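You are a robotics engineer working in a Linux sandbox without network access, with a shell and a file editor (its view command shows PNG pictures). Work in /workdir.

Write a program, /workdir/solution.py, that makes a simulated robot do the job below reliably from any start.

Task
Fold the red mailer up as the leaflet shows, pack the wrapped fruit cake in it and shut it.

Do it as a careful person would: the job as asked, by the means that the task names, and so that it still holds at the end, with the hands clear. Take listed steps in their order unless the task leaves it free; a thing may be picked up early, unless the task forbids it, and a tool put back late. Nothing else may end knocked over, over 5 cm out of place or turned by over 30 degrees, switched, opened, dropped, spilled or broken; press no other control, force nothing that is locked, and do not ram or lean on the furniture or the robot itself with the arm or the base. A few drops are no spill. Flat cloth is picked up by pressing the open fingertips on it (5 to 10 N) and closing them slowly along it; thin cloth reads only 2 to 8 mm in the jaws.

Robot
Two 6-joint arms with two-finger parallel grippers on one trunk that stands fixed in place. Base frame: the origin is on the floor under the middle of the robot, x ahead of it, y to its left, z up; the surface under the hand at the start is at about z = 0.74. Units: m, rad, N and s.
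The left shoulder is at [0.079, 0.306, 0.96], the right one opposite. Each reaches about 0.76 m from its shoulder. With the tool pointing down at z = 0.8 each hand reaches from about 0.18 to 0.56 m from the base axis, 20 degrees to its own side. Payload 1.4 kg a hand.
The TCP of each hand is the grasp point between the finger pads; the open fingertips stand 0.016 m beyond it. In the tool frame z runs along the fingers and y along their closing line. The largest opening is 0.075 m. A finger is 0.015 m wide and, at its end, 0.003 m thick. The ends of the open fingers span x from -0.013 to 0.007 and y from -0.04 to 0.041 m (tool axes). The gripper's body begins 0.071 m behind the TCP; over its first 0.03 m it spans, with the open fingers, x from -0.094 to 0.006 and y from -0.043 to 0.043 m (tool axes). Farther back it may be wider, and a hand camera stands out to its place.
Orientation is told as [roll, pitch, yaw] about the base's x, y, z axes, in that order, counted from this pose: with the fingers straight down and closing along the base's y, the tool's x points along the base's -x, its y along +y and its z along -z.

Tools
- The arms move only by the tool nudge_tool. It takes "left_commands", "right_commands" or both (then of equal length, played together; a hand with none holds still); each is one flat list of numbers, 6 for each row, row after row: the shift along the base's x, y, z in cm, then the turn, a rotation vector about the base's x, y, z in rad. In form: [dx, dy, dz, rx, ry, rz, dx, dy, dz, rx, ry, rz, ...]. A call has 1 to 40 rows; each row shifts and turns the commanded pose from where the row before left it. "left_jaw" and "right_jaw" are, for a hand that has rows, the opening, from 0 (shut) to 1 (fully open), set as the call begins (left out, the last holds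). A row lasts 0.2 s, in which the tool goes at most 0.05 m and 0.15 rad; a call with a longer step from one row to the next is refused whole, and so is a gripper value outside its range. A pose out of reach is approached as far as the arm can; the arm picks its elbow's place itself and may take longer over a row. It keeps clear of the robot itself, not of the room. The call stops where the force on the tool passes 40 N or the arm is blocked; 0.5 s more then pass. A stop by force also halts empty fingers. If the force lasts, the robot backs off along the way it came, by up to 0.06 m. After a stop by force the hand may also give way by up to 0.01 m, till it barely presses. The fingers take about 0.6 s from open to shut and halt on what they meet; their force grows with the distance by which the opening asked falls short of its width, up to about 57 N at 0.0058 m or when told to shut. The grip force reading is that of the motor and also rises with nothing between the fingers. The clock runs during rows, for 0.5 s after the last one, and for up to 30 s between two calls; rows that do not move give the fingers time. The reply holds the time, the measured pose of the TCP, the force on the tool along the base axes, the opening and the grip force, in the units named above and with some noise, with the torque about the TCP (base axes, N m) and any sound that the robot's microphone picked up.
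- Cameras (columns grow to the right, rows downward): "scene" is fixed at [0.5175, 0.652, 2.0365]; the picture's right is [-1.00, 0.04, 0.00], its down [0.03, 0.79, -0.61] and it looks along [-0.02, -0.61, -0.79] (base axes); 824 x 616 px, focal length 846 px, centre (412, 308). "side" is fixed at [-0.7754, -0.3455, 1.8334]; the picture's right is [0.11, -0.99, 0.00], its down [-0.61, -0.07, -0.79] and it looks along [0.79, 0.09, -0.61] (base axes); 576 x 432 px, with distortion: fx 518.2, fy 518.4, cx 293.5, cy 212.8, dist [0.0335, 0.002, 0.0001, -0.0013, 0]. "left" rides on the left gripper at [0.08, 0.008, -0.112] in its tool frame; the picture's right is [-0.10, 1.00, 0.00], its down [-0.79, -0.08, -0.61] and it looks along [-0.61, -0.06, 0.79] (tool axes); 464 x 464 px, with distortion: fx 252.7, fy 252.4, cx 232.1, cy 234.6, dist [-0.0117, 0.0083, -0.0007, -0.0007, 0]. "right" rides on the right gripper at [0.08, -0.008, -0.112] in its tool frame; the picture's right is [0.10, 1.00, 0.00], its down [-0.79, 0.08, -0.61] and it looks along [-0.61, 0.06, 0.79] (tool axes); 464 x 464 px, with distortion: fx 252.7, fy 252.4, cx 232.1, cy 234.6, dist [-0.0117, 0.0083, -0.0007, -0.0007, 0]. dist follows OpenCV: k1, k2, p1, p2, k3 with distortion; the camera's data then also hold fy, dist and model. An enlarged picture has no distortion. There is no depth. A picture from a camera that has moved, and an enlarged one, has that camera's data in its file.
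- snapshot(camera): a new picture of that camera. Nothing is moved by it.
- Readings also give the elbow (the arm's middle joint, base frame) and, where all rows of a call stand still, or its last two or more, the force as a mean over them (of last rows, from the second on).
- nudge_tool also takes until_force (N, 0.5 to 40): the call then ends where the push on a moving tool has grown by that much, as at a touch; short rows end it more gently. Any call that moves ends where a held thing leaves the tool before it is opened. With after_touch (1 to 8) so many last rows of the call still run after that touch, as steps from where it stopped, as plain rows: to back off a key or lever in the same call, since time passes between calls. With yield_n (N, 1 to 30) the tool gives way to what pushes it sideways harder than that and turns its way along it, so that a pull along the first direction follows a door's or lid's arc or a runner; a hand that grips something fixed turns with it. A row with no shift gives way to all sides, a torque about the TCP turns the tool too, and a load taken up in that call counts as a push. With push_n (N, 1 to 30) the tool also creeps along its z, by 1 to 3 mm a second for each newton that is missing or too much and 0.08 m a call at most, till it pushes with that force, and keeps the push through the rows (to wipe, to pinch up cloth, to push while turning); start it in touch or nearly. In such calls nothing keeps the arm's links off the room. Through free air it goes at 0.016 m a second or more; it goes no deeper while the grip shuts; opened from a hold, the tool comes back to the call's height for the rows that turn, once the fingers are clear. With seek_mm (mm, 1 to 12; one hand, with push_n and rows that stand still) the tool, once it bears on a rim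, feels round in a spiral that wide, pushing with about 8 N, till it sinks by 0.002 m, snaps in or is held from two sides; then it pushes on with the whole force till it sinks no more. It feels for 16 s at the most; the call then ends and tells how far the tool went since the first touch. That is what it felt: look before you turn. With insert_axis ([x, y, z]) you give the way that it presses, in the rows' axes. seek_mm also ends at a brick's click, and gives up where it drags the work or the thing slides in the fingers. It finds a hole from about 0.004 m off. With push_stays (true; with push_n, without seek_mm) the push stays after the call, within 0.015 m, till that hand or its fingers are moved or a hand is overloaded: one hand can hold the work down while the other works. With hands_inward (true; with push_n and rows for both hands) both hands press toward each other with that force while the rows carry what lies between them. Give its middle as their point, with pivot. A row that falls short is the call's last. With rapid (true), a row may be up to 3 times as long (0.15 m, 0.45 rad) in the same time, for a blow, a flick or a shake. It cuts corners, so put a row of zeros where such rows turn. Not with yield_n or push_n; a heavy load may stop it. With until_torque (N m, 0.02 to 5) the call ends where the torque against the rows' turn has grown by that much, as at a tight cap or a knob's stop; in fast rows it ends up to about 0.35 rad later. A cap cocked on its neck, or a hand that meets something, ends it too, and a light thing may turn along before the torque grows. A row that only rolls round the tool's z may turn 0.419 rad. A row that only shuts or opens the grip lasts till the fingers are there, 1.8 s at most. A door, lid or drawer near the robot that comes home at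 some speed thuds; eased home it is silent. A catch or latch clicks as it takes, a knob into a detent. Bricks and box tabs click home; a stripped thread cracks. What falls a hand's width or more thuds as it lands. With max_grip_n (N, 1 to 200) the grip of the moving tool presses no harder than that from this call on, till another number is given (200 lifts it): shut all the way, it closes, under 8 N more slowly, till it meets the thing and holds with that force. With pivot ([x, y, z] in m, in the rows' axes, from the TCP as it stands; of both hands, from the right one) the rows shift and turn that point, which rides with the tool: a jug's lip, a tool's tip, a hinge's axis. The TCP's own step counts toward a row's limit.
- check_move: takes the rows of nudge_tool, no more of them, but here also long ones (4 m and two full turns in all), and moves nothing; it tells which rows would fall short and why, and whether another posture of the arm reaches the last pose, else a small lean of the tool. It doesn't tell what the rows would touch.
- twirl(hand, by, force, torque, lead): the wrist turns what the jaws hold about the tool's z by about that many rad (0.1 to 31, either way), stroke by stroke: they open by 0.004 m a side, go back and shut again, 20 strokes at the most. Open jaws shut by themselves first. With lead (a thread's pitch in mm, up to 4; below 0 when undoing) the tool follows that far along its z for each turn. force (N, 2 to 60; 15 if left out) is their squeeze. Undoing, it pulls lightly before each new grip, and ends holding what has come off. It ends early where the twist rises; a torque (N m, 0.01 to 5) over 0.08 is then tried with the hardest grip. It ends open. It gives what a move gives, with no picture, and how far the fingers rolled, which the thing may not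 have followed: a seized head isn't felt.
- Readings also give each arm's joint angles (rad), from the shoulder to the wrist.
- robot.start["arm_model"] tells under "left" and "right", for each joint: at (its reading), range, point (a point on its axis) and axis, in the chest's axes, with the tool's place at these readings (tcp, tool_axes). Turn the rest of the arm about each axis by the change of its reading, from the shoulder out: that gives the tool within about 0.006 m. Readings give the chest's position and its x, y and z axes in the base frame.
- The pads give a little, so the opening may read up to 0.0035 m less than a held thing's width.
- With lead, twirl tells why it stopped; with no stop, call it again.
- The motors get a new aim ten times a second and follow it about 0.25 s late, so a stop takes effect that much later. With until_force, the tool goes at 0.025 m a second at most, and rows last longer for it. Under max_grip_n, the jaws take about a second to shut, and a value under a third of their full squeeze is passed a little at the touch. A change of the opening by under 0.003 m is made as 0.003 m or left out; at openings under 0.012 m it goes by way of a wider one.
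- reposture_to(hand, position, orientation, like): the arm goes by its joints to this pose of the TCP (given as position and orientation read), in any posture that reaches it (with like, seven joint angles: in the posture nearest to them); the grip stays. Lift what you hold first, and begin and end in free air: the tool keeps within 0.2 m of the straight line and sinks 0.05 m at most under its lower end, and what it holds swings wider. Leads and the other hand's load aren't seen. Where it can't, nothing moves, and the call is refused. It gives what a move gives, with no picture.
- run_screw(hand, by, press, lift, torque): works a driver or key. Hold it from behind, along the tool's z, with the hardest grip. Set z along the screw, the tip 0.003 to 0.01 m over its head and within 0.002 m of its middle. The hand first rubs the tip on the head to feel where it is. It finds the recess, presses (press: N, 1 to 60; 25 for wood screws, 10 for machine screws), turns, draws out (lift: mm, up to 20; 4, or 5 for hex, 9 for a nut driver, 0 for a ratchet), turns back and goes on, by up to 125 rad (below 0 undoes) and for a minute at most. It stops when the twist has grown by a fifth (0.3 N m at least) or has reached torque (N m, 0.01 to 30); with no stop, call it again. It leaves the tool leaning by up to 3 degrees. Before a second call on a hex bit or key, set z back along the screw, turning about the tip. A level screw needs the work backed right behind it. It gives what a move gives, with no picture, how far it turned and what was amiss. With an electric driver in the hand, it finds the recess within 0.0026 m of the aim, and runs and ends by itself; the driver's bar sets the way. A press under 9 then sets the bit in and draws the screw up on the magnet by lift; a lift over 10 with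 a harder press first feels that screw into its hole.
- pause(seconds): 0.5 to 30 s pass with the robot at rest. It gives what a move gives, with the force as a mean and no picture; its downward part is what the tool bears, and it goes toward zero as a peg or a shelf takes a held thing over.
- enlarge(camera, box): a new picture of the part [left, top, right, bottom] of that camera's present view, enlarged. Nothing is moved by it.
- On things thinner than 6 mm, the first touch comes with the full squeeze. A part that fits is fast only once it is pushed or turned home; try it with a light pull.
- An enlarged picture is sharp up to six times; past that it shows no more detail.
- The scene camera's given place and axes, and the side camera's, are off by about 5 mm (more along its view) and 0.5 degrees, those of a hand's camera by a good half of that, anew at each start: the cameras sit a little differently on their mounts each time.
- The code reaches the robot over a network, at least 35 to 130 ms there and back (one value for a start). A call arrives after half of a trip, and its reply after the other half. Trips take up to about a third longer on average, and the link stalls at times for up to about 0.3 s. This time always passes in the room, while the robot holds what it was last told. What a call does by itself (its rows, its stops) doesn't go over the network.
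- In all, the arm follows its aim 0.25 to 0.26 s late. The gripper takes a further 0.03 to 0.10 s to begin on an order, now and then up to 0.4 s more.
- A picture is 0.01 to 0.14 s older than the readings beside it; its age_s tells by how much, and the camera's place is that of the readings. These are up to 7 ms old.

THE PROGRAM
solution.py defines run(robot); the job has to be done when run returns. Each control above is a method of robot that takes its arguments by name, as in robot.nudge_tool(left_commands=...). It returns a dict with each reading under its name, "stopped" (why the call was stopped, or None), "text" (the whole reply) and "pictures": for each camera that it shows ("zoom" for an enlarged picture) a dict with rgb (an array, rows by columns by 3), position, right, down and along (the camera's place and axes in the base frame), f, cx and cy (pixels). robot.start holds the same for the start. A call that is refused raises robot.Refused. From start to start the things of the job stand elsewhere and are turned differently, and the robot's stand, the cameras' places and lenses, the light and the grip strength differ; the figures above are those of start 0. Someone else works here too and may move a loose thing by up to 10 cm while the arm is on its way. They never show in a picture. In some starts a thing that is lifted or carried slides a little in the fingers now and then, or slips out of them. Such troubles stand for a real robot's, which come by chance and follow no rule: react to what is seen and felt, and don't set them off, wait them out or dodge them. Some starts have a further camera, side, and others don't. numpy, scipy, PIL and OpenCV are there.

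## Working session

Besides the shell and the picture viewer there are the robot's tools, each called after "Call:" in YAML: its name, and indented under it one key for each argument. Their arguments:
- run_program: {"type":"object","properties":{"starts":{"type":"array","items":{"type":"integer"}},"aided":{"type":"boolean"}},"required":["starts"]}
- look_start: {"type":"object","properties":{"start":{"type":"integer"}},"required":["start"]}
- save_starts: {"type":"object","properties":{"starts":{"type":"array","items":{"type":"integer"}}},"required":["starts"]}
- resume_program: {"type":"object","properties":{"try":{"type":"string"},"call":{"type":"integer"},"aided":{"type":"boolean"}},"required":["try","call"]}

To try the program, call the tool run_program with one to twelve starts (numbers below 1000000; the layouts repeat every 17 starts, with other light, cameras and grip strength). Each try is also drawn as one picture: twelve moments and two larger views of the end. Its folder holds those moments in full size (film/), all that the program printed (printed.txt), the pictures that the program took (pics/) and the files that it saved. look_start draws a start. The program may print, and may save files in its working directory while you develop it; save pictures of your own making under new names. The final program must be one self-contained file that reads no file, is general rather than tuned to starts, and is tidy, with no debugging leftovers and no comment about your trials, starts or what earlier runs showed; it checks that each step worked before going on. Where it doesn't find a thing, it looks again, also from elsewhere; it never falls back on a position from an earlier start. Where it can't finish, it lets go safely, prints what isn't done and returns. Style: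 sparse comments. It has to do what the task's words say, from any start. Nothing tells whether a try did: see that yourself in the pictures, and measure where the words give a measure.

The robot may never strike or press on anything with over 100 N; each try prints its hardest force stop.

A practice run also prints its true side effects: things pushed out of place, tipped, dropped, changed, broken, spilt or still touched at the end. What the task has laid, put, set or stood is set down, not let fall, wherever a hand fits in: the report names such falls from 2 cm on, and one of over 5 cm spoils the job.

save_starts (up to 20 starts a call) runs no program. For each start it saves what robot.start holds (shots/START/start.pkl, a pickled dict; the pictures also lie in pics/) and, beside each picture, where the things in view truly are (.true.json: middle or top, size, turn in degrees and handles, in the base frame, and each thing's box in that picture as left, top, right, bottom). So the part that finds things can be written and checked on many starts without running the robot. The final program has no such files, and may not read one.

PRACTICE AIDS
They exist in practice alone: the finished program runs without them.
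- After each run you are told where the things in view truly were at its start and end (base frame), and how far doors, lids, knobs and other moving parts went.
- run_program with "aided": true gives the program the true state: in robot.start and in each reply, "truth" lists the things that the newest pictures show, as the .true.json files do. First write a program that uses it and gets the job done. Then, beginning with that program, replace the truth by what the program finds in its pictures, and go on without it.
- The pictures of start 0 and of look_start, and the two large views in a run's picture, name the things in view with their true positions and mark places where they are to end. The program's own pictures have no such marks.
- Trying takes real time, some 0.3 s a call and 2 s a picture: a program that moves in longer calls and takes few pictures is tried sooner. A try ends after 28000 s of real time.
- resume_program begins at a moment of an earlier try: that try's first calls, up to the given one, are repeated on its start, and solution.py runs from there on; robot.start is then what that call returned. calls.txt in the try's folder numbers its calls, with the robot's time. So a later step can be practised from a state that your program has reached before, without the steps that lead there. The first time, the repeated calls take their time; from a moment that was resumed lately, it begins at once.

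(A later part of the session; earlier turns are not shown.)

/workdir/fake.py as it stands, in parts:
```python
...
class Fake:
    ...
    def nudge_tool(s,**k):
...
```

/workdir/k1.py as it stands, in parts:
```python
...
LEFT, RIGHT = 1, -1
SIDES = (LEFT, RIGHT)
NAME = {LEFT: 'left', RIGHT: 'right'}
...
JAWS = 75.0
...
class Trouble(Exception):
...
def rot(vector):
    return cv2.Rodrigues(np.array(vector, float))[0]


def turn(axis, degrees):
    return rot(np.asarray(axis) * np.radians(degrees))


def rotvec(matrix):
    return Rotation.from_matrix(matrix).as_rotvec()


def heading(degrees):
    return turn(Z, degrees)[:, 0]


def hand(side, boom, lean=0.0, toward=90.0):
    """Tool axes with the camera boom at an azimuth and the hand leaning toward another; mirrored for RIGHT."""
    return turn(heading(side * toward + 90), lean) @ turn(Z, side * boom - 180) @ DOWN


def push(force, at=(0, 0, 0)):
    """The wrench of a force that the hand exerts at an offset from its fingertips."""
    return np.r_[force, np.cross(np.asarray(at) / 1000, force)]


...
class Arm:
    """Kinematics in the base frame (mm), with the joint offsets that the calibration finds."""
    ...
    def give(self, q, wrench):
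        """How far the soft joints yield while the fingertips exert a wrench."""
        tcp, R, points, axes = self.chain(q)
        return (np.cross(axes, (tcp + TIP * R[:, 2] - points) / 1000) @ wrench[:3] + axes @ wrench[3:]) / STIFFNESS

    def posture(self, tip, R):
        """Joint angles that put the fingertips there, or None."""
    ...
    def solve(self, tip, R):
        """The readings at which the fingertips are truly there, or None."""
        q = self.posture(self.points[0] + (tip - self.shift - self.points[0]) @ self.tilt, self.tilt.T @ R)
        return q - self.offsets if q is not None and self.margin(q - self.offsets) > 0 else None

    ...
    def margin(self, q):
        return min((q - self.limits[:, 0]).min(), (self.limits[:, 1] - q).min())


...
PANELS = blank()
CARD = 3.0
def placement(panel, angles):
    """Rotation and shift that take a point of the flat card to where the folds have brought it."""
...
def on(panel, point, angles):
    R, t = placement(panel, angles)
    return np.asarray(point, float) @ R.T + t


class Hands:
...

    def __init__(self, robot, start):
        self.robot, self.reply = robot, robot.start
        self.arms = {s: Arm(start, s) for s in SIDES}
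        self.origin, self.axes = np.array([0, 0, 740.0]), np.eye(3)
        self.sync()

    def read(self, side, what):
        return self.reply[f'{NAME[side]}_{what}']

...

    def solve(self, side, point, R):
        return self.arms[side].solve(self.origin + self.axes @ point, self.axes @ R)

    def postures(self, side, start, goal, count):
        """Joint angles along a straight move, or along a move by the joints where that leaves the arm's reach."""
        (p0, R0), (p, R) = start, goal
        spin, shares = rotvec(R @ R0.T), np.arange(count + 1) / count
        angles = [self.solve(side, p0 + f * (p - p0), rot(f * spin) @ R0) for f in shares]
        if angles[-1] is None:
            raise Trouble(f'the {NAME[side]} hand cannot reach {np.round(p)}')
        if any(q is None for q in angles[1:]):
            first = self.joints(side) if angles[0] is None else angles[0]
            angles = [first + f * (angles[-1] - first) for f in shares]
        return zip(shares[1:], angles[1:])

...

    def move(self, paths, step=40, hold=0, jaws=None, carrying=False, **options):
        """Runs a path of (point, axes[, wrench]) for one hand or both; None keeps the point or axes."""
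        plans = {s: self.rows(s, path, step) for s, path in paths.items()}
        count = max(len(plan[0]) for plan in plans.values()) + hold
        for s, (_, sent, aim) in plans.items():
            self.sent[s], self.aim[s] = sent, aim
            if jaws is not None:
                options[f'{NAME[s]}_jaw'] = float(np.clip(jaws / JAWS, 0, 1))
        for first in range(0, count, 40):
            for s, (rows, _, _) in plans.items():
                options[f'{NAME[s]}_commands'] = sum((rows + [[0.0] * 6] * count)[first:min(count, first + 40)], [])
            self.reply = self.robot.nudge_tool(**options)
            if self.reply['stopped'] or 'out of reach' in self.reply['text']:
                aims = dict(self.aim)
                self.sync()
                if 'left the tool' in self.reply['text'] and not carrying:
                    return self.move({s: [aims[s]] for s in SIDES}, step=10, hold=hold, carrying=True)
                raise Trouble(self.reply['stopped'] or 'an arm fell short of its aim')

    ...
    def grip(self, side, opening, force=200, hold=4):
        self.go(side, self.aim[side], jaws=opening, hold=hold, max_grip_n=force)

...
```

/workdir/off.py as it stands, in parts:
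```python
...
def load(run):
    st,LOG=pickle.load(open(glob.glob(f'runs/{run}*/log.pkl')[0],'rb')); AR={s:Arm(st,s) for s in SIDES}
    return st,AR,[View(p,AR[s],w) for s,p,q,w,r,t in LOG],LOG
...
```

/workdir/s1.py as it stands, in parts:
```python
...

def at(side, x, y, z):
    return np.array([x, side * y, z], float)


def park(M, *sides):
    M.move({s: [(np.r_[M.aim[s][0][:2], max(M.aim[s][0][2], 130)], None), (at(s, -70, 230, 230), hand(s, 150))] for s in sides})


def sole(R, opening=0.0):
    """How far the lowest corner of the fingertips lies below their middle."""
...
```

```bash
cd /workdir && mkdir -p old/ctx7 && cp s[1-7].py k1.py dev.py old/ctx7/ && cat > f1.py <<'EOF'


def sole(R, opening=0.0):
    """How far the lowest corner of the fingertips lies below their middle."""
    return 6 * abs(R[2, 0]) + (opening / 2 + 3) * abs(R[2, 1])


def blend(x, knots, axes):
    """Tool axes part way along a list of them."""
    place = np.interp(x, knots, range(len(knots)))
    i = min(int(place), len(knots) - 2)
    return rot((place - i) * rotvec(axes[i + 1] @ axes[i].T)) @ axes[i]


def normal(panel, angles):
    return placement(panel, angles)[0][:, 2]


def press(rig, side, point, R, force):
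    """Comes down on the card with shut fingers and keeps leaning on it."""
    point = point + sole(R) * Z
    rig.go(side, (point + 12 * Z, R))
    rig.go(side, (point + 2 * Z, R), (point - force / 7 * Z, R, -force * Z), step=5, hold=1, tag='press')


def release(rig, side, height=110):
    point, R, _ = rig.aim[side]
    rig.go(side, (point + 5 * Z, R), (point + 18 * Z, R), (np.r_[point[:2], height], R))


def hold_flat(rig, side):
    R = hand(side, 170, 8)
    rig.go(side, (at(side, 0, 205, 100), R), jaws=0)
    press(rig, side, at(side, 0, 205, CARD), R, 22)


def inside(side):
    return hand(side, 180, 24, 180)


def hold_floor(rig, side):
    R = inside(side)
    rig.go(side, (at(side, -45, 130, 170), R), (at(side, -35, 62, 110), R), (at(side, -22, 62, 45), R), jaws=0)
    press(rig, side, at(side, -10, 62, CARD), R, 12)


def leave_floor(rig, side):
    point, R, _ = rig.aim[side]
    rig.go(side, (point + 5 * Z, R), (point + (-10, 0, 45), R), (point + (-25, 0, 110), R), (at(side, -45, 130, 170), R))


def hold_rim(rig, side):
    R = hand(side, 180, 34, 100)
    rig.go(side, (at(side, -30, 190, 170), R), (at(side, -20, 150, 130), R), (at(side, 0, 112, 90), R), jaws=0)
    press(rig, side, at(side, 0, 105, 66.5), R, 24)


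def leave_rim(rig, side):
    point, R, _ = rig.aim[side]
    rig.go(side, (point + 5 * Z, R), (at(side, 0, 112, 90), R), (at(side, -20, 150, 130), R), (at(side, -30, 190, 170), R))


def take_front(rig, side, y, lean=0, force=35):
    """Grips the standing front wall by its faces."""
    R = turn(Y, rig.angles['front'] - 90) @ hand(side, 90, lean)
    grip, above = (on('front', at(side, -61.5 - reach, y, 1.5), rig.angles) for reach in (24, 85))
    rig.go(side, (above + 50 * Z, R), (above, R), jaws=32)
    rig.go(side, (grip, R), hold=1)
    rig.grip(side, 0, force)
    if not 0.5 < rig.opening(side) < 6:
        raise Trouble('the front wall is not in the fingers')
    return grip, R


def let_go(rig, side):
    point, R, _ = rig.aim[side]
    rig.go(side, (point, R))
    rig.grip(side, 28)
    rig.go(side, (point - 75 * R[:, 2], R), tag='let go')


def on_front(side, angle, force=4.2):
    """A fingertip on the free edge of the front wall, later on its outside."""
    angles = {'front': angle}
    along, _, square = placement('front', angles)[0].T
    if angle < 90:
        point = on('front', at(side, -124, 78, 0), angles) - (np.interp(angle, [30, 70], [-1, 4]), 0, np.interp(angle, [30, 70], [20, 14]))
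    else:
        point = on('front', at(side, -112, 78, -4), angles)
    R = turn(Y, np.interp(angle, [30, 70], [-20, 0])) @ hand(side, 90, 25)
    return point, R, force * (square + along * np.interp(angle, [15, 70], [1.8, 0]))


def fold_front_wall(rig, side, top):
    """Lifts the wall by the corner that juts over the table's edge, and bends it far past upright."""
    first = max(rig.angles['front'], 0)
    start, R, _ = on_front(side, first, 0)
    holding = hand(-side, 180, 25)
    rig.move({-side: [(at(side, 20, 15, 70), holding)], side: [(at(side, -135, 88, 100), R)]}, jaws=0)
    press(rig, -side, at(side, 20, 15, CARD), holding, 22)
    rig.go(side, (start + at(side, -14, 6, 40), R))
    rig.go(side, (start + at(side, -12, 6, 0), R), (start, R, (7 if first < 20 else 1) * X), step=10, hold=1, tag='edge')
    angles = np.r_[np.linspace(3, 60, 16), np.linspace(70, top, 12)]
    rig.go(side, *[on_front(side, a, np.interp(a, [120, 156], [4.2, 7.5])) for a in angles if a > first], tag='arc')
    rig.wait(10)
    rig.go(side, *[on_front(side, a, f) for a, f in ((148, 3), (140, 2), (125, 1.5), (110, 1), (95, 0), (80, 0))], tag='off')
    rig.move({s: [(rig.aim[s][0] + 5 * Z, None), (np.r_[rig.aim[s][0][:2], 110], None)] for s in SIDES}, tag='front done')


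def behind_lid(side, angle, moment=1.0, x=None):
    """A fingertip on the outside of the lid, bending the back wall to this angle."""
    x = x or np.interp(angle, [20, 80, 95, 112], [280, 262, 258, 232])
    angles = {'back': angle, 'lid': min(moment, 1) * np.interp(x, [124, 260], [0, 11])}
    point = on('lid', at(side, x, 55, np.interp(angle, [20, 80, 112], [-20, -14, -3])), angles)
    axes = [hand(side, *way) for way in ((218, 56, 133), (160, 50, 115), (105, 14, 70), (120, 10, 150))]
    return point, blend(angle, [50, 90, 115, 145], axes), moment * 270 / (x - 61.5) * normal('lid', angles)


def beside_lid(side, angle, y=175):
    point, R, _ = behind_lid(side, angle, 0)
    return at(side, point[0], y, point[2]), R


def lift_back_wall(rig, side):
    """One hand tips the card by its front wall so that the other gets under the lid and lifts it."""
    under = behind_lid(side, 0)[1]
    rig.go(side, (at(side, 100, 170, 130), hand(side, 180, 40, 133)), (at(side, 275, 125, 70), under), (at(side, 275, 125, 16), under), jaws=0)
    grip, R = take_front(rig, -side, 45)
    pivot, roll = at(-side, 0, 238, 0), turn(X, side * 7)
    rig.go(-side, (pivot + roll @ (grip - pivot), roll @ R), hold=2, tag='tilt')
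    rig.go(side, (at(side, 280, 68, 16), under), step=25, tag='under')
    rig.go(-side, (grip, R), step=10, tag='lowered')
    R, foot = turn(Y, 4) @ hand(-side, 90), at(-side, -64, 45, 2)
    rig.go(-side, (foot + 12 * Z, R), jaws=62)
    rig.go(-side, (foot + 5 * Z, R), (foot, R, push(-22 * Z, 32 * X)), step=5, hold=1, tag='pinned')
    rig.go(side, *[behind_lid(side, a) for a in np.linspace(10, 95, 12)], tag='arc')
    rig.wait(3)
    rig.go(side, *[behind_lid(side, a, f) for a, f in ((85, 0.8), (70, 0.4), (55, 0), (33, 0))], beside_lid(side, 33), tag='back')
    release(rig, -side)


def crease_back_wall(rig, side, top):
    start = min(rig.angles['back'] - 6, 75)
    hold_flat(rig, -side)
    rig.go(side, (at(side, 60, 215, 190), hand(side, 170, 40, 120)), beside_lid(side, start), jaws=0)
    rig.go(side, behind_lid(side, start, 0), tag='under')
    rig.go(side, *[behind_lid(side, a, np.interp(a, [start, 100], [0, 1])) for a in np.linspace(start, 122, 10)], tag='arc')
    slide = [behind_lid(side, 122, 0.8, x) for x in (200, 170, 140, 113)]
    rig.go(side, *slide, step=15, tag='slid')
    rig.go(side, *[behind_lid(side, a, np.interp(a, [122, 156], [0.9, 1.45]), 113) for a in np.linspace(126, top, 6)], tag='pressed')
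    rig.wait(10)
    rig.go(side, *[behind_lid(side, a, 0.6, 113) for a in (top - 8, 136, 128)], *slide[::-1],
           *[behind_lid(side, a, np.interp(a, [90, 140], [0, 1])) for a in (122, 114, 106, 100, 94, 88, 82, 78)], tag='off')
    rig.go(side, beside_lid(side, 78, 190))
    release(rig, -side)


def on_ear(side, wall, angles, angle, moment=1.0):
    """A fingertip on the outside of an ear, bending it to this angle."""
    ear = (f'{wall} ear', side)
    angles = {**angles, ear: angle}
    if wall == 'back':
        R = blend(angle, [0, 70, 140], [hand(side, 200, 54, 108), hand(side, 208, 54, 118), hand(side, 222, 54, 138)])
        x = 61.5 + np.interp(angle, [30, 100], [26, 32])
    else:
        R, x = hand(side, 242, 12, 125), -95.5
    return on(ear, at(side, x, 141, -4), angles), R, moment * 2.1 * normal(ear, angles)


def fold_ear(rig, side, wall, top=150):
    start, R, _ = on_ear(side, wall, rig.angles, 0, 0)
    room = 20 + 0.8 * max(0, -rig.angles[f'{wall} ear', side])
    if wall == 'back':
        start = start + room * X
        way = [at(side, 30, 195, 110), at(side, start[0], 178, 70), at(side, start[0], 160, 35), start]
    else:
        start = start - (room + 8) * X
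        way = [np.r_[start[:2], 100], start]
    rig.go(side, *[(point, R) for point in way], jaws=0, tag='at ear')
    rig.go(side, *[on_ear(side, wall, rig.angles, a, np.interp(a, [-10, 10], [0, 1])) for a in np.linspace(-10, top, 12)], tag='ear')
    rig.wait(6)
    path = [on_ear(side, wall, rig.angles, a, np.interp(a, [85, top], [0, 1])) for a in np.linspace(top - 10, 70, 6)]
    point, R, _ = path[-1]
    rig.go(side, *path, (point - 75 * R[:, 2], R), tag='off')


def fold_ears(rig, side, edge_side):
    """The side panel that juts over the table's edge is never pressed."""
    if side == edge_side:
        hold_flat(rig, -side)
    else:
        hold_floor(rig, -side)
    for wall in ('back', 'front'):
        if rig.angles[f'{wall} ear', side] < 50:
            fold_ear(rig, side, wall)
    (release if side == edge_side else leave_floor)(rig, -side)


def square_walls(rig, side, extra):
    """Pushes the walls upright again where folding the ears has opened them."""
    hold_flat(rig, -side)
    if rig.angles['front'] < 86:
        R = hand(side, 100, 15, 160)
        low, high = (on('front', at(side, -104, 80, -6), {'front': a}) for a in (50, 95 + extra))
        rig.go(side, (np.r_[low[:2], 100], R), (low, R), jaws=0)
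        rig.go(side, (high, R, 2 * X), hold=12, step=15, tag='squared')
        rig.go(side, (low, R), (np.r_[low[:2], 110], R))
    if rig.angles['back'] < 86:
        start = min(rig.angles['back'] - 8, 70)
        rig.go(side, (at(side, 0, 210, 170), hand(side, 170, 40, 120)), beside_lid(side, start), behind_lid(side, start, 0), jaws=0, tag='behind')
        rig.go(side, *[behind_lid(side, a, 0.3) for a in (72, 84, 97 + extra)], hold=12, tag='squared')
        rig.go(side, behind_lid(side, 85, 0), step=8)
        rig.go(side, behind_lid(side, 72, 0), beside_lid(side, 72, 190), tag='off')
    release(rig, -side)


def crease_side(rig, side, top=64):
    """Rolls the mailer over the foot of a side wall, so that the table bends that wall up."""
    grip, R = take_front(rig, side, 68, -12, 200)
    hinge, foot, upright = at(side, 0, 108.2, 0), np.array([-61.5, 0, 1.5]), turn(Y, 90 - rig.angles['front'])
    grip, R = foot + upright @ (grip - foot), upright @ R

    def rolled(angle, moment):
        roll = turn(X, -side * angle)
        point = hinge + roll @ (grip - hinge)
        return point, roll @ R, np.r_[0, 0, -4, push(-4 * Z, hinge - point)[3] - side * 0.17 * moment, 0, 0]

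    rig.go(side, rolled(0, 0), tag='upright')
    rig.go(side, *[rolled(a, 1) for a in np.linspace(8, top, 8)], tag='rolled')
    rig.wait(8)
    rig.go(side, *[rolled(a, a > 40) for a in np.linspace(top - 8, 0, 8)], (grip, R), tag='back')
    let_go(rig, side)


def over_wall(side):
    """The inner fingertip's way up a side panel and over the wall's top, with the force it needs."""
    for a in (25, 35, 47, 60, 75, 88):
        c, s, _ = heading(a)
        yield at(side, -8, 108 + 125 * c + np.interp(a, [25, 35, 60], [14, 0, 4]), 125 * s - 20), 1.3 * (a > 30) * at(side, 0, -1, c)
    for a in (0, 20, 40, 60, 80, 100, 115):
        c, s, _ = heading(a)
        yield at(side, -8, 106 - 41 * s + 3 * c, 66 + 41 * c + 3 * s), 3.7 * at(side, 0, -c, -s)


def roll_side(rig, side):
    """Raises a side wall, rolls its inner wall over the ears and presses the tabs home; tells whether they clicked."""
    hold_floor(rig, -side)
    R, half, path = inside(side), at(side, 0, 25.5, 0), []
    for i, (point, force) in enumerate(over_wall(side)):
        lean = turn(X, -side * np.interp(i, [2, 6], [25, 0]))
        path.append((point + lean @ half, lean @ R, push(force, -lean @ half)))
    rig.go(side, (np.r_[path[0][0][:2], 150], path[0][1]), path[0], jaws=48, tag='outside')
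    rig.go(side, *path[1:], step=20, tag='roll')
    for opening, z in ((44, 35), (37, 22), (29, 17)):
        rig.go(side, (at(side, -8, 110.5 - opening / 2, z), R), jaws=opening, tag='close')
    rig.go(-side, (rig.aim[-side][0] + 14 * Z, None))
    rig.go(side, (at(side, -8, 104, 19), R), jaws=0, force=55, hold=4, tag='squeeze')
    rig.go(side, (at(side, -8, 105, 19), R), jaws=0, force=5, hold=3, tag='ease')
    rig.go(side, (at(side, -8, 105, 11), R, -6 * Z), step=2, hold=2, tag='slide')
    rig.go(side, (at(side, -8, 105, 12), R), (at(side, -8, 105, 90), R), jaws=26, tag='up')
    rig.go(side, (at(side, -3, 102.5, 80), R), jaws=0, hold=2)
    rig.go(side, (at(side, -3, 102.5, 69), R), (at(side, -3, 102.5, 67), R, -11 * Z), step=5, hold=2, tag='click')
    rig.go(side, (at(side, -3, 102.5, 72), R), (at(side, -25, 102.5, 120), R), (at(side, -45, 150, 170), R), tag='off')
    leave_floor(rig, -side)


def on_wing(side, angles, angle, moment=1.0):
    """A fingertip on the outside of a lid wing, bending it to this angle."""
    wing = ('wing', side)
    angles = {**angles, wing: angle, 'lid': angles['lid'] + 8 * moment * heading(angle)[0]}
    R = blend(angle, [0, 70], [hand(side, 228, 42, 122), hand(side, 232, 34, 122)])
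    return on(wing, at(side, 180, 139, -5), angles), R, moment * 3.5 * normal(wing, angles)


def fold_wing(rig, side, top):
    grip, held = take_front(rig, -side, 45, 25)
    rig.go(-side, (grip, held, -8 * Z), tag='holding')
    start, R, _ = on_wing(side, rig.angles, 0, 0)
    rig.go(side, (at(side, 10, 190, 140), R), (at(side, start[0] + 10, 172, 122), R), (start + 11 * X, R), jaws=0, tag='at wing')
    rig.go(side, *[on_wing(side, rig.angles, a, min(1, a / 12)) for a in np.linspace(0, top, 12)], tag='wing')
    rig.wait(8)
    path = [on_wing(side, rig.angles, a, np.interp(a, [85, top], [0, 1])) for a in np.linspace(top - 10, 70, 6)]
    rig.go(side, *path, (at(side, -20, 190, 150), None), tag='off')
    let_go(rig, -side)


def on_flap_edge(side, lid, flap, strain=0.0):
    """The tuck flap's free edge between the fingers."""
    angles = {'back': 90, 'lid': lid, 'flap': flap}
    into, across = -at(side, *heading(18)), -side * Z
    R = placement('flap', angles)[0] @ np.c_[np.cross(across, into), across, into]
    return on('flap', at(side, 268, 55, 1.5), angles), R, strain * np.r_[-3.6 * normal('lid', angles), -0.2 * Y]


def crease_flap(rig, side, top):
    hold_rim(rig, -side)
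    grip, R, _ = on_flap_edge(side, rig.angles['lid'], max(rig.angles['flap'], 20))
    rig.go(side, (at(side, -20, 130, 250), R), (grip - 45 * R[:, 2], R), jaws=64, tag='over flap')
    rig.go(side, (grip, R), hold=1)
    rig.grip(side, 0, 35)
    if not 0.5 < rig.opening(side) < 8:
        raise Trouble('the tuck flap is not in the fingers')
    rig.go(side, *[on_flap_edge(side, *way) for way in ((-5, 50, 0.6), (-12, 75, 1), (-24, 95, 1), (-36, top, 1))], hold=2, tag='creased')
    rig.wait(5)
    back = ((-27, 100, 0.6), (-15, 80, 0.2), (0, 62, -0.3), (12, 60, -0.3), (0, 60, 0))
    rig.go(side, *[on_flap_edge(side, *way) for way in back], step=20, tag='relaxed')
    rig.grip(side, 50)
    grip, R, _ = rig.aim[side]
    rig.go(side, (grip - 55 * R[:, 2], R), tag='let go')
    leave_rim(rig, -side)


def on_lid(side, angle, moment=1.0):
    """A fingertip on the outside of the lid."""
    angles = {'back': 90, 'lid': angle}
    point = on('lid', at(side, 226, -15, np.interp(angle, [0, 30], [-15, -4.5])), angles)
    return point, hand(side, 90, 32, 130), moment * 2.8 * normal('lid', angles)


def crease_lid(rig, side):
    hold_rim(rig, -side)
    first = rig.angles['lid'] - 5
    start, R, _ = on_lid(side, first, 0)
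    rig.go(side, (at(side, 20, 20, 255), R), (np.r_[start[:2] - (10, 0), 228], R), (start, R), jaws=0, tag='behind')
    rig.go(side, *[on_lid(side, a, np.clip(a / 10, 0, 1)) for a in np.linspace(first + 5, 85, 14)], step=25, tag='lid')
    rig.wait(8)
    rig.go(side, *[on_lid(side, a, 0) for a in (75, 60, 45, 35)], step=15, tag='eased')
    rig.go(side, (rig.aim[side][0] + 50 * Z, None))
    leave_rim(rig, -side)


def on_flap(side, lid, flap, strain=0.85, reach=31):
    """A fingertip on the outside of the tuck flap, with the force that holds flap and lid at these angles."""
    angles = {'back': 90, 'lid': lid, 'flap': flap}
    along, _, square = placement('flap', angles)[0].T
    bend = 5 * (flap - 57) / reach
    pull = (7 * (lid - 46) - bend * (reach + 119 * heading(flap)[0])) / 119
    return on('flap', at(side, 243.6 + reach, -15, -4.5), angles), hand(side, 90, 32, 130), strain * (bend * square + pull * along)


def tuck_flap(rig, side):
    """Bends the flap in behind the front wall, then presses the lid down."""
    hold_rim(rig, -side)
    start, R, _ = on_flap(side, rig.angles['lid'], rig.angles['flap'], 0)
    rig.go(side, (start + at(side, -8, 40, 80), R), (start + (-8, 0, 30), R), (start + (-4, 0, 10), R), jaws=0)
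    rig.go(side, (start, R), step=15, tag='on flap')
    spot, held, down = rig.aim[-side]
    for way in ((60, 70), (64, 80), (61, 90), (57, 100), (57, 108), (64, 108), (72, 105)):
        point, R, force = on_flap(side, *way)
        rig.move({side: [(point, R, force)], -side: [(spot, held, down[:3] - 0.5 * force[0] * X)]}, step=6, hold=1, tag=str(way))
    rig.move({side: [(point + (-3, 0, 0), R), (point + (-16, 0, 6), R)], -side: [(spot, held, down)]}, step=5, tag='eased')
    rig.go(side, ((-75, 0, 135), R), tag='off')
    rig.go(side, ((-35, 0, 135), R), ((-45, 0, 74), R, -2 * Z), step=10, tag='down')
    leave_rim(rig, -side)
    rig.go(side, ((-48, 0, 69), R, -8 * Z), step=5, tag='shut')
    rig.wait(10)
    rig.go(side, ((-48, 0, 74), R), ((-48, 0, 87), R), step=2, tag='eased')
    rig.go(side, (at(side, -70, 60, 160), R), tag='up')
EOF
python3 - <<'EOF'
s=open('/workdir/k1.py').read()
s=s.replace('''def push(force''','''def at(side, x, y, z):
    return np.array([x, side * y, z], float)


def unit(vector):
    return np.asarray(vector, float) / np.linalg.norm(vector)


def push(force''').replace("def push(force, at=(0, 0, 0))","def push(force, offset)").replace("np.asarray(at) / 1000","np.asarray(offset) / 1000")
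s=s.replace('''    def __init__(self, robot, start):
        self.robot, self.reply = robot, robot.start
''','''    def __init__(self, robot, start):
        self.robot, self.reply, self.clicks = robot, robot.start, 0
        self.angles = dict.fromkeys(PANELS, 0.0)
''')
s=s.replace("jaws=None, carrying=False, **options):","jaws=None, force=200, carrying=False):")
s=s.replace('''        for s, (_, sent, aim) in plans.items():
            self.sent[s], self.aim[s] = sent, aim
            if jaws is not None:
                options[f'{NAME[s]}_jaw'] = float(np.clip(jaws / JAWS, 0, 1))
''','''        options = {} if jaws is None else {'max_grip_n': force, **{f'{NAME[s]}_jaw': jaws / JAWS for s in paths}}
        for s, (_, sent, aim) in plans.items():
            self.sent[s], self.aim[s] = sent, aim
''')
s=s.replace('''            self.reply = self.robot.nudge_tool(**options)
''','''            self.reply, options = self.robot.nudge_tool(**options), {}
            self.clicks += self.reply['text'].count('click')
''')
s=s.replace("jaws=opening, hold=hold, max_grip_n=force)","jaws=opening, force=force, hold=hold)")
open('/workdir/k1.py','w').write(s)
EOF
cat > rec.py <<'EOF'
"""records the whole folding job in the box frame with ideal arms"""
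import pickle,sys
for f in ('k1.py','f1.py','col.py'): exec(open(f).read())
np.set_printoptions(precision=0,suppress=True,linewidth=200)
ST=pickle.load(open('shots/2/start.pkl','rb')); AR={s:Arm(ST,s) for s in SIDES}
def ready(s,high=False): return (at(s,25,215,275),hand(s,90,40,112)) if high else (at(s,25,178,275),hand(s,90,26,120))
class Rec:
    def __init__(s): s.angles=dict.fromkeys(PANELS,0.); s.aim={k:(*ready(k),np.zeros(6)) for k in SIDES}; s.w={k:0 for k in SIDES}; s.log=[]
    def move(s,paths,jaws=None,tag=None,**k):
        for h,path in paths.items():
            if jaws is not None: s.w[h]=jaws
            for p,R,*w in path:
                a=s.aim[h]; s.aim[h]=(a[0] if p is None else np.array(p,float),a[1] if R is None else R,np.r_[w[0],0,0,0][:6] if w else np.zeros(6))
                s.log.append((s.step,tag,h,a,s.aim[h],s.w[h],s.aim[-h],s.w[-h]))
    def go(s,h,*p,**k): s.move({h:p},**k)
    def grip(s,h,w,*a,**k): s.w[h]=w
    def wait(s,t): pass
    def opening(s,h): return 3
def record(edge=LEFT,lifter=LEFT,top=LEFT):
    r=Rec(); S={}; e=edge
    ears=lambda s:{('front ear',s):85,('back ear',s):85}; lock=lambda s:{('outer',s):90,('rim',s):81,('inner',s):98}
    for name,f,a,new in (('front',fold_front_wall,(e,160),{'front':86}),('lift',lift_back_wall,(lifter,),{'back':42}),('back',crease_back_wall,(e,150),{'back':88}),
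        ('earsA',fold_ears,(-e,e),ears(-e)),('earsB',fold_ears,(e,e),{**ears(e),'front':78,'back':78}),('square',square_walls,(e,0),{'front':86,'back':86}),
        ('creaseA',crease_side,(e,),{('outer',e):33}),('rollA',roll_side,(e,),lock(e)),('creaseB',crease_side,(-e,),{('outer',-e):33}),('rollB',roll_side,(-e,),{**lock(-e),'front':89,'back':89}),
        ('wingL',fold_wing,(LEFT,152),{('wing',LEFT):90}),('wingR',fold_wing,(RIGHT,152),{('wing',RIGHT):90}),('flap',crease_flap,(top,114),{'flap':62,'lid':-4}),('lid',crease_lid,(top,),{'lid':50}),('tuck',tuck_flap,(top,),{'lid':90,'flap':90})):
        r.step=name; before=dict(r.angles); f(r,*a); r.angles.update(new); S[name]=(before,dict(r.angles))
        r.move({s:[ready(s,name in('rollB','wingL','wingR','flap'))] for s in SIDES},tag='READY')
    return r.log,S
def between(a,b,n):
    for f in np.linspace(0,1,n+1)[1:]: yield a[0]+f*(b[0]-a[0]),rot(f*rotvec(b[1]@a[1].T))@a[1]
def margins(log,x,y,psi):
    T=turn(Z,psi); o={}
    for step,tag,h,a,b,w,*_ in log:
        q=AR[h].posture(np.r_[x,y,740]+T@b[0],T@b[1])
        if q is not None: q=q+AR[h].give(q,(b[2].reshape(2,3)@T.T).ravel())
        m=-30 if q is None else np.degrees(AR[h].margin(q)); k='READY' if tag=='READY' else step
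        if m<o.get(k,(99,))[0]: o[k]=(m,tag,h,b[0],None if q is None else np.argmin(np.minimum(q-AR[h].limits[:,0],AR[h].limits[:,1]-q)))
    return o
if __name__=='__main__':
    log,S=record()
    for pose in ((390,-120,-5),(390,-50,-5),(390,30,-5),(390,110,-5),(375,-120,-15),(405,0,0),(400,90,5)):
        print(pose,*['\n    %s %.0f %s %s %s j%s'%(k,*v) for k,v in margins(log,*pose).items() if v[0]<7])
EOF
python3 rec.py
```

```text
(390, -120, -5) 
    lift -30 under 1 [280.  68.  16.] jNone 
    back -30 slid 1 [38. 55. 48.] jNone 
    creaseA -30 let go 1 [-62.  52.  99.] jNone 
    lid -30 behind 1 [ 84. -15. 228.] jNone
(390, -50, -5)
(390, 30, -5)
(390, 110, -5) 
    front 4 edge 1 [-135.   84.  -20.] j2 
    READY 2 READY 1 [ 25. 215. 275.] j3 
    lift 6 None -1 [-64. -45. 110.] j3 
    earsA 7 at ear -1 [ -97. -141.  100.] j5 
    creaseA 6 rolled 1 [-62. 113.  47.] j5 
    creaseB -30 None -1 [-67. -68. 136.] jNone
(375, -120, -15) 
    lift -30 None 1 [275. 125.  70.] jNone 
    back -30 None 1 [246. 175. 111.] jNone 
    creaseA 2 let go 1 [-62.  52.  99.] j3 
    lid -30 behind 1 [ 84. -15. 228.] jNone
(405, 0, 0)
(400, 90, 5) 
    front 6 edge 1 [-135.   84.  -20.] j2 
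    creaseB 1 let go -1 [-62. -52.  99.] j3
```

```bash
cd /workdir && python3 - <<'EOF'
s=open('/workdir/k1.py').read()
s=s.replace('''    def solve(self, side, point, R):
        return self.arms[side].solve(self.origin + self.axes @ point, self.axes @ R)
''','''    def solve(self, side, point, R, slack=0):
        """Joint readings for a pose; with slack, the hand may lean that much toward its shoulder to get there."""
        arm, point = self.arms[side], self.origin + self.axes @ point
        axis = unit(np.cross(point - arm.points[0], Z))
        found = (arm.solve(point, turn(axis, lean) @ self.axes @ R) for lean in range(slack + 1))
        return next((q for q in found if q is not None), None)
''')
s=s.replace("rot(f * spin) @ R0) for f in shares]","rot(f * spin) @ R0, 18) for f in shares]")
s=s.replace("self.margin(q - self.offsets) > 0 else","self.margin(q - self.offsets) > 0.03 else")
open('/workdir/k1.py','w').write(s)
EOF
cat > t17.py <<'EOF'
__name__='x'; exec(open('rec.py').read())
def leans(log,x,y,psi):
    T=turn(Z,psi); o={}
    for step,tag,h,a,b,w,*_ in log:
        p=np.r_[x,y,740]+T@b[0]; ax=unit(np.cross(p-AR[h].points[0],Z))
        l=next((l for l in range(0,21,2) if AR[h].solve(p,turn(ax,l)@T@b[1]) is not None),99)
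        k=step+':'+str(tag)
        if l>o.get(k,0): o[k]=l
    return o
log,S=record()
for pose in ((390,-130,-5),(390,-130,5),(390,-130,15),(375,-130,5),(400,-100,5),(390,-75,0),(390,-75,10),(390,100,-10),(380,100,0),(370,85,0),(400,115,0),(420,0,0),(365,0,0),(390,0,-20),(390,0,20)): print(pose,leans(log,*pose))
log,S=record(lifter=RIGHT,top=RIGHT)
for pose in ((390,-130,-5),(390,-130,5),(390,-55,0),(390,100,-10),(390,100,0),(380,85,-10),(380,60,-10),(380,60,0)): print('R',pose,{k:v for k,v in leans(log,*pose).items() if k[:3] in('lif','fla','lid','tuc')})
EOF
python3 t17.py
```

```text
(390, -130, -5) {'lift:under': 10, 'lift:arc': 8, 'back:slid': 4, 'back:pressed': 2, 'back:off': 4, 'creaseA:None': 4, 'creaseA:let go': 6, 'lid:behind': 6, 'lid:lid': 2}
(390, -130, 5) {'creaseA:None': 8, 'creaseA:upright': 2, 'creaseA:back': 2, 'creaseA:let go': 10, 'creaseB:rolled': 99, 'rollB:READY': 4, 'wingL:READY': 4, 'wingR:READY': 4, 'flap:READY': 4, 'lid:behind': 6}
(390, -130, 15) {'front:READY': 2, 'lift:READY': 2, 'back:READY': 2, 'earsA:at ear': 2, 'earsA:READY': 2, 'earsB:at ear': 99, 'earsB:ear': 99, 'earsB:off': 99, 'earsB:READY': 2, 'square:READY': 2, 'creaseA:None': 12, 'creaseA:upright': 6, 'creaseA:back': 6, 'creaseA:let go': 12, 'creaseA:READY': 2, 'rollA:READY': 2, 'creaseB:rolled': 99, 'creaseB:back': 99, 'creaseB:READY': 2, 'rollB:READY': 99, 'wingL:READY': 99, 'wingR:READY': 99, 'flap:READY': 99, 'lid:behind': 6, 'lid:READY': 2, 'tuck:READY': 2}
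(375, -130, 5) {'creaseA:None': 6, 'creaseA:let go': 8, 'creaseB:rolled': 99, 'rollB:READY': 99, 'wingL:READY': 99, 'wingR:READY': 99, 'flap:READY': 99, 'lid:behind': 4}
(400, -100, 5) {'creaseA:None': 4, 'creaseA:let go': 6, 'lid:behind': 2}
(390, -75, 0) {}
(390, -75, 10) {'creaseA:None': 2, 'creaseA:let go': 2}
(390, 100, -10) {'lift:None': 2, 'earsA:at ear': 99, 'earsA:ear': 99, 'creaseB:None': 6, 'creaseB:let go': 6, 'rollB:READY': 4, 'wingL:READY': 4, 'wingR:READY': 4, 'flap:READY': 4}
(380, 100, 0) {'front:edge': 99, 'creaseB:None': 2, 'creaseB:let go': 2}
(370, 85, 0) {'front:edge': 99}
(400, 115, 0) {'creaseB:None': 4, 'creaseB:let go': 6}
(420, 0, 0) {}
(365, 0, 0) {}
(390, 0, -20) {'lift:None': 99, 'lift:under': 99, 'lift:arc': 16, 'lift:back': 14, 'back:None': 12, 'back:under': 4, 'back:arc': 4, 'earsA:at ear': 99, 'earsA:ear': 99, 'earsA:off': 99, 'square:off': 2, 'rollB:READY': 2, 'wingL:READY': 2, 'wingR:READY': 2, 'flap:READY': 2}
(390, 0, 20) {'earsB:at ear': 99, 'earsB:ear': 99, 'earsB:off': 99, 'rollB:READY': 2, 'wingL:READY': 2, 'wingR:READY': 2, 'flap:READY': 2}
R (390, -130, -5) {'lift:None': 2}
R (390, -130, 5) {'lift:None': 2, 'flap:READY': 4}
R (390, -55, 0) {}
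R (390, 100, -10) {'flap:READY': 4}
R (390, 100, 0) {'lid:behind': 2}
R (380, 85, -10) {'flap:READY': 2}
R (380, 60, -10) {}
R (380, 60, 0) {}
```

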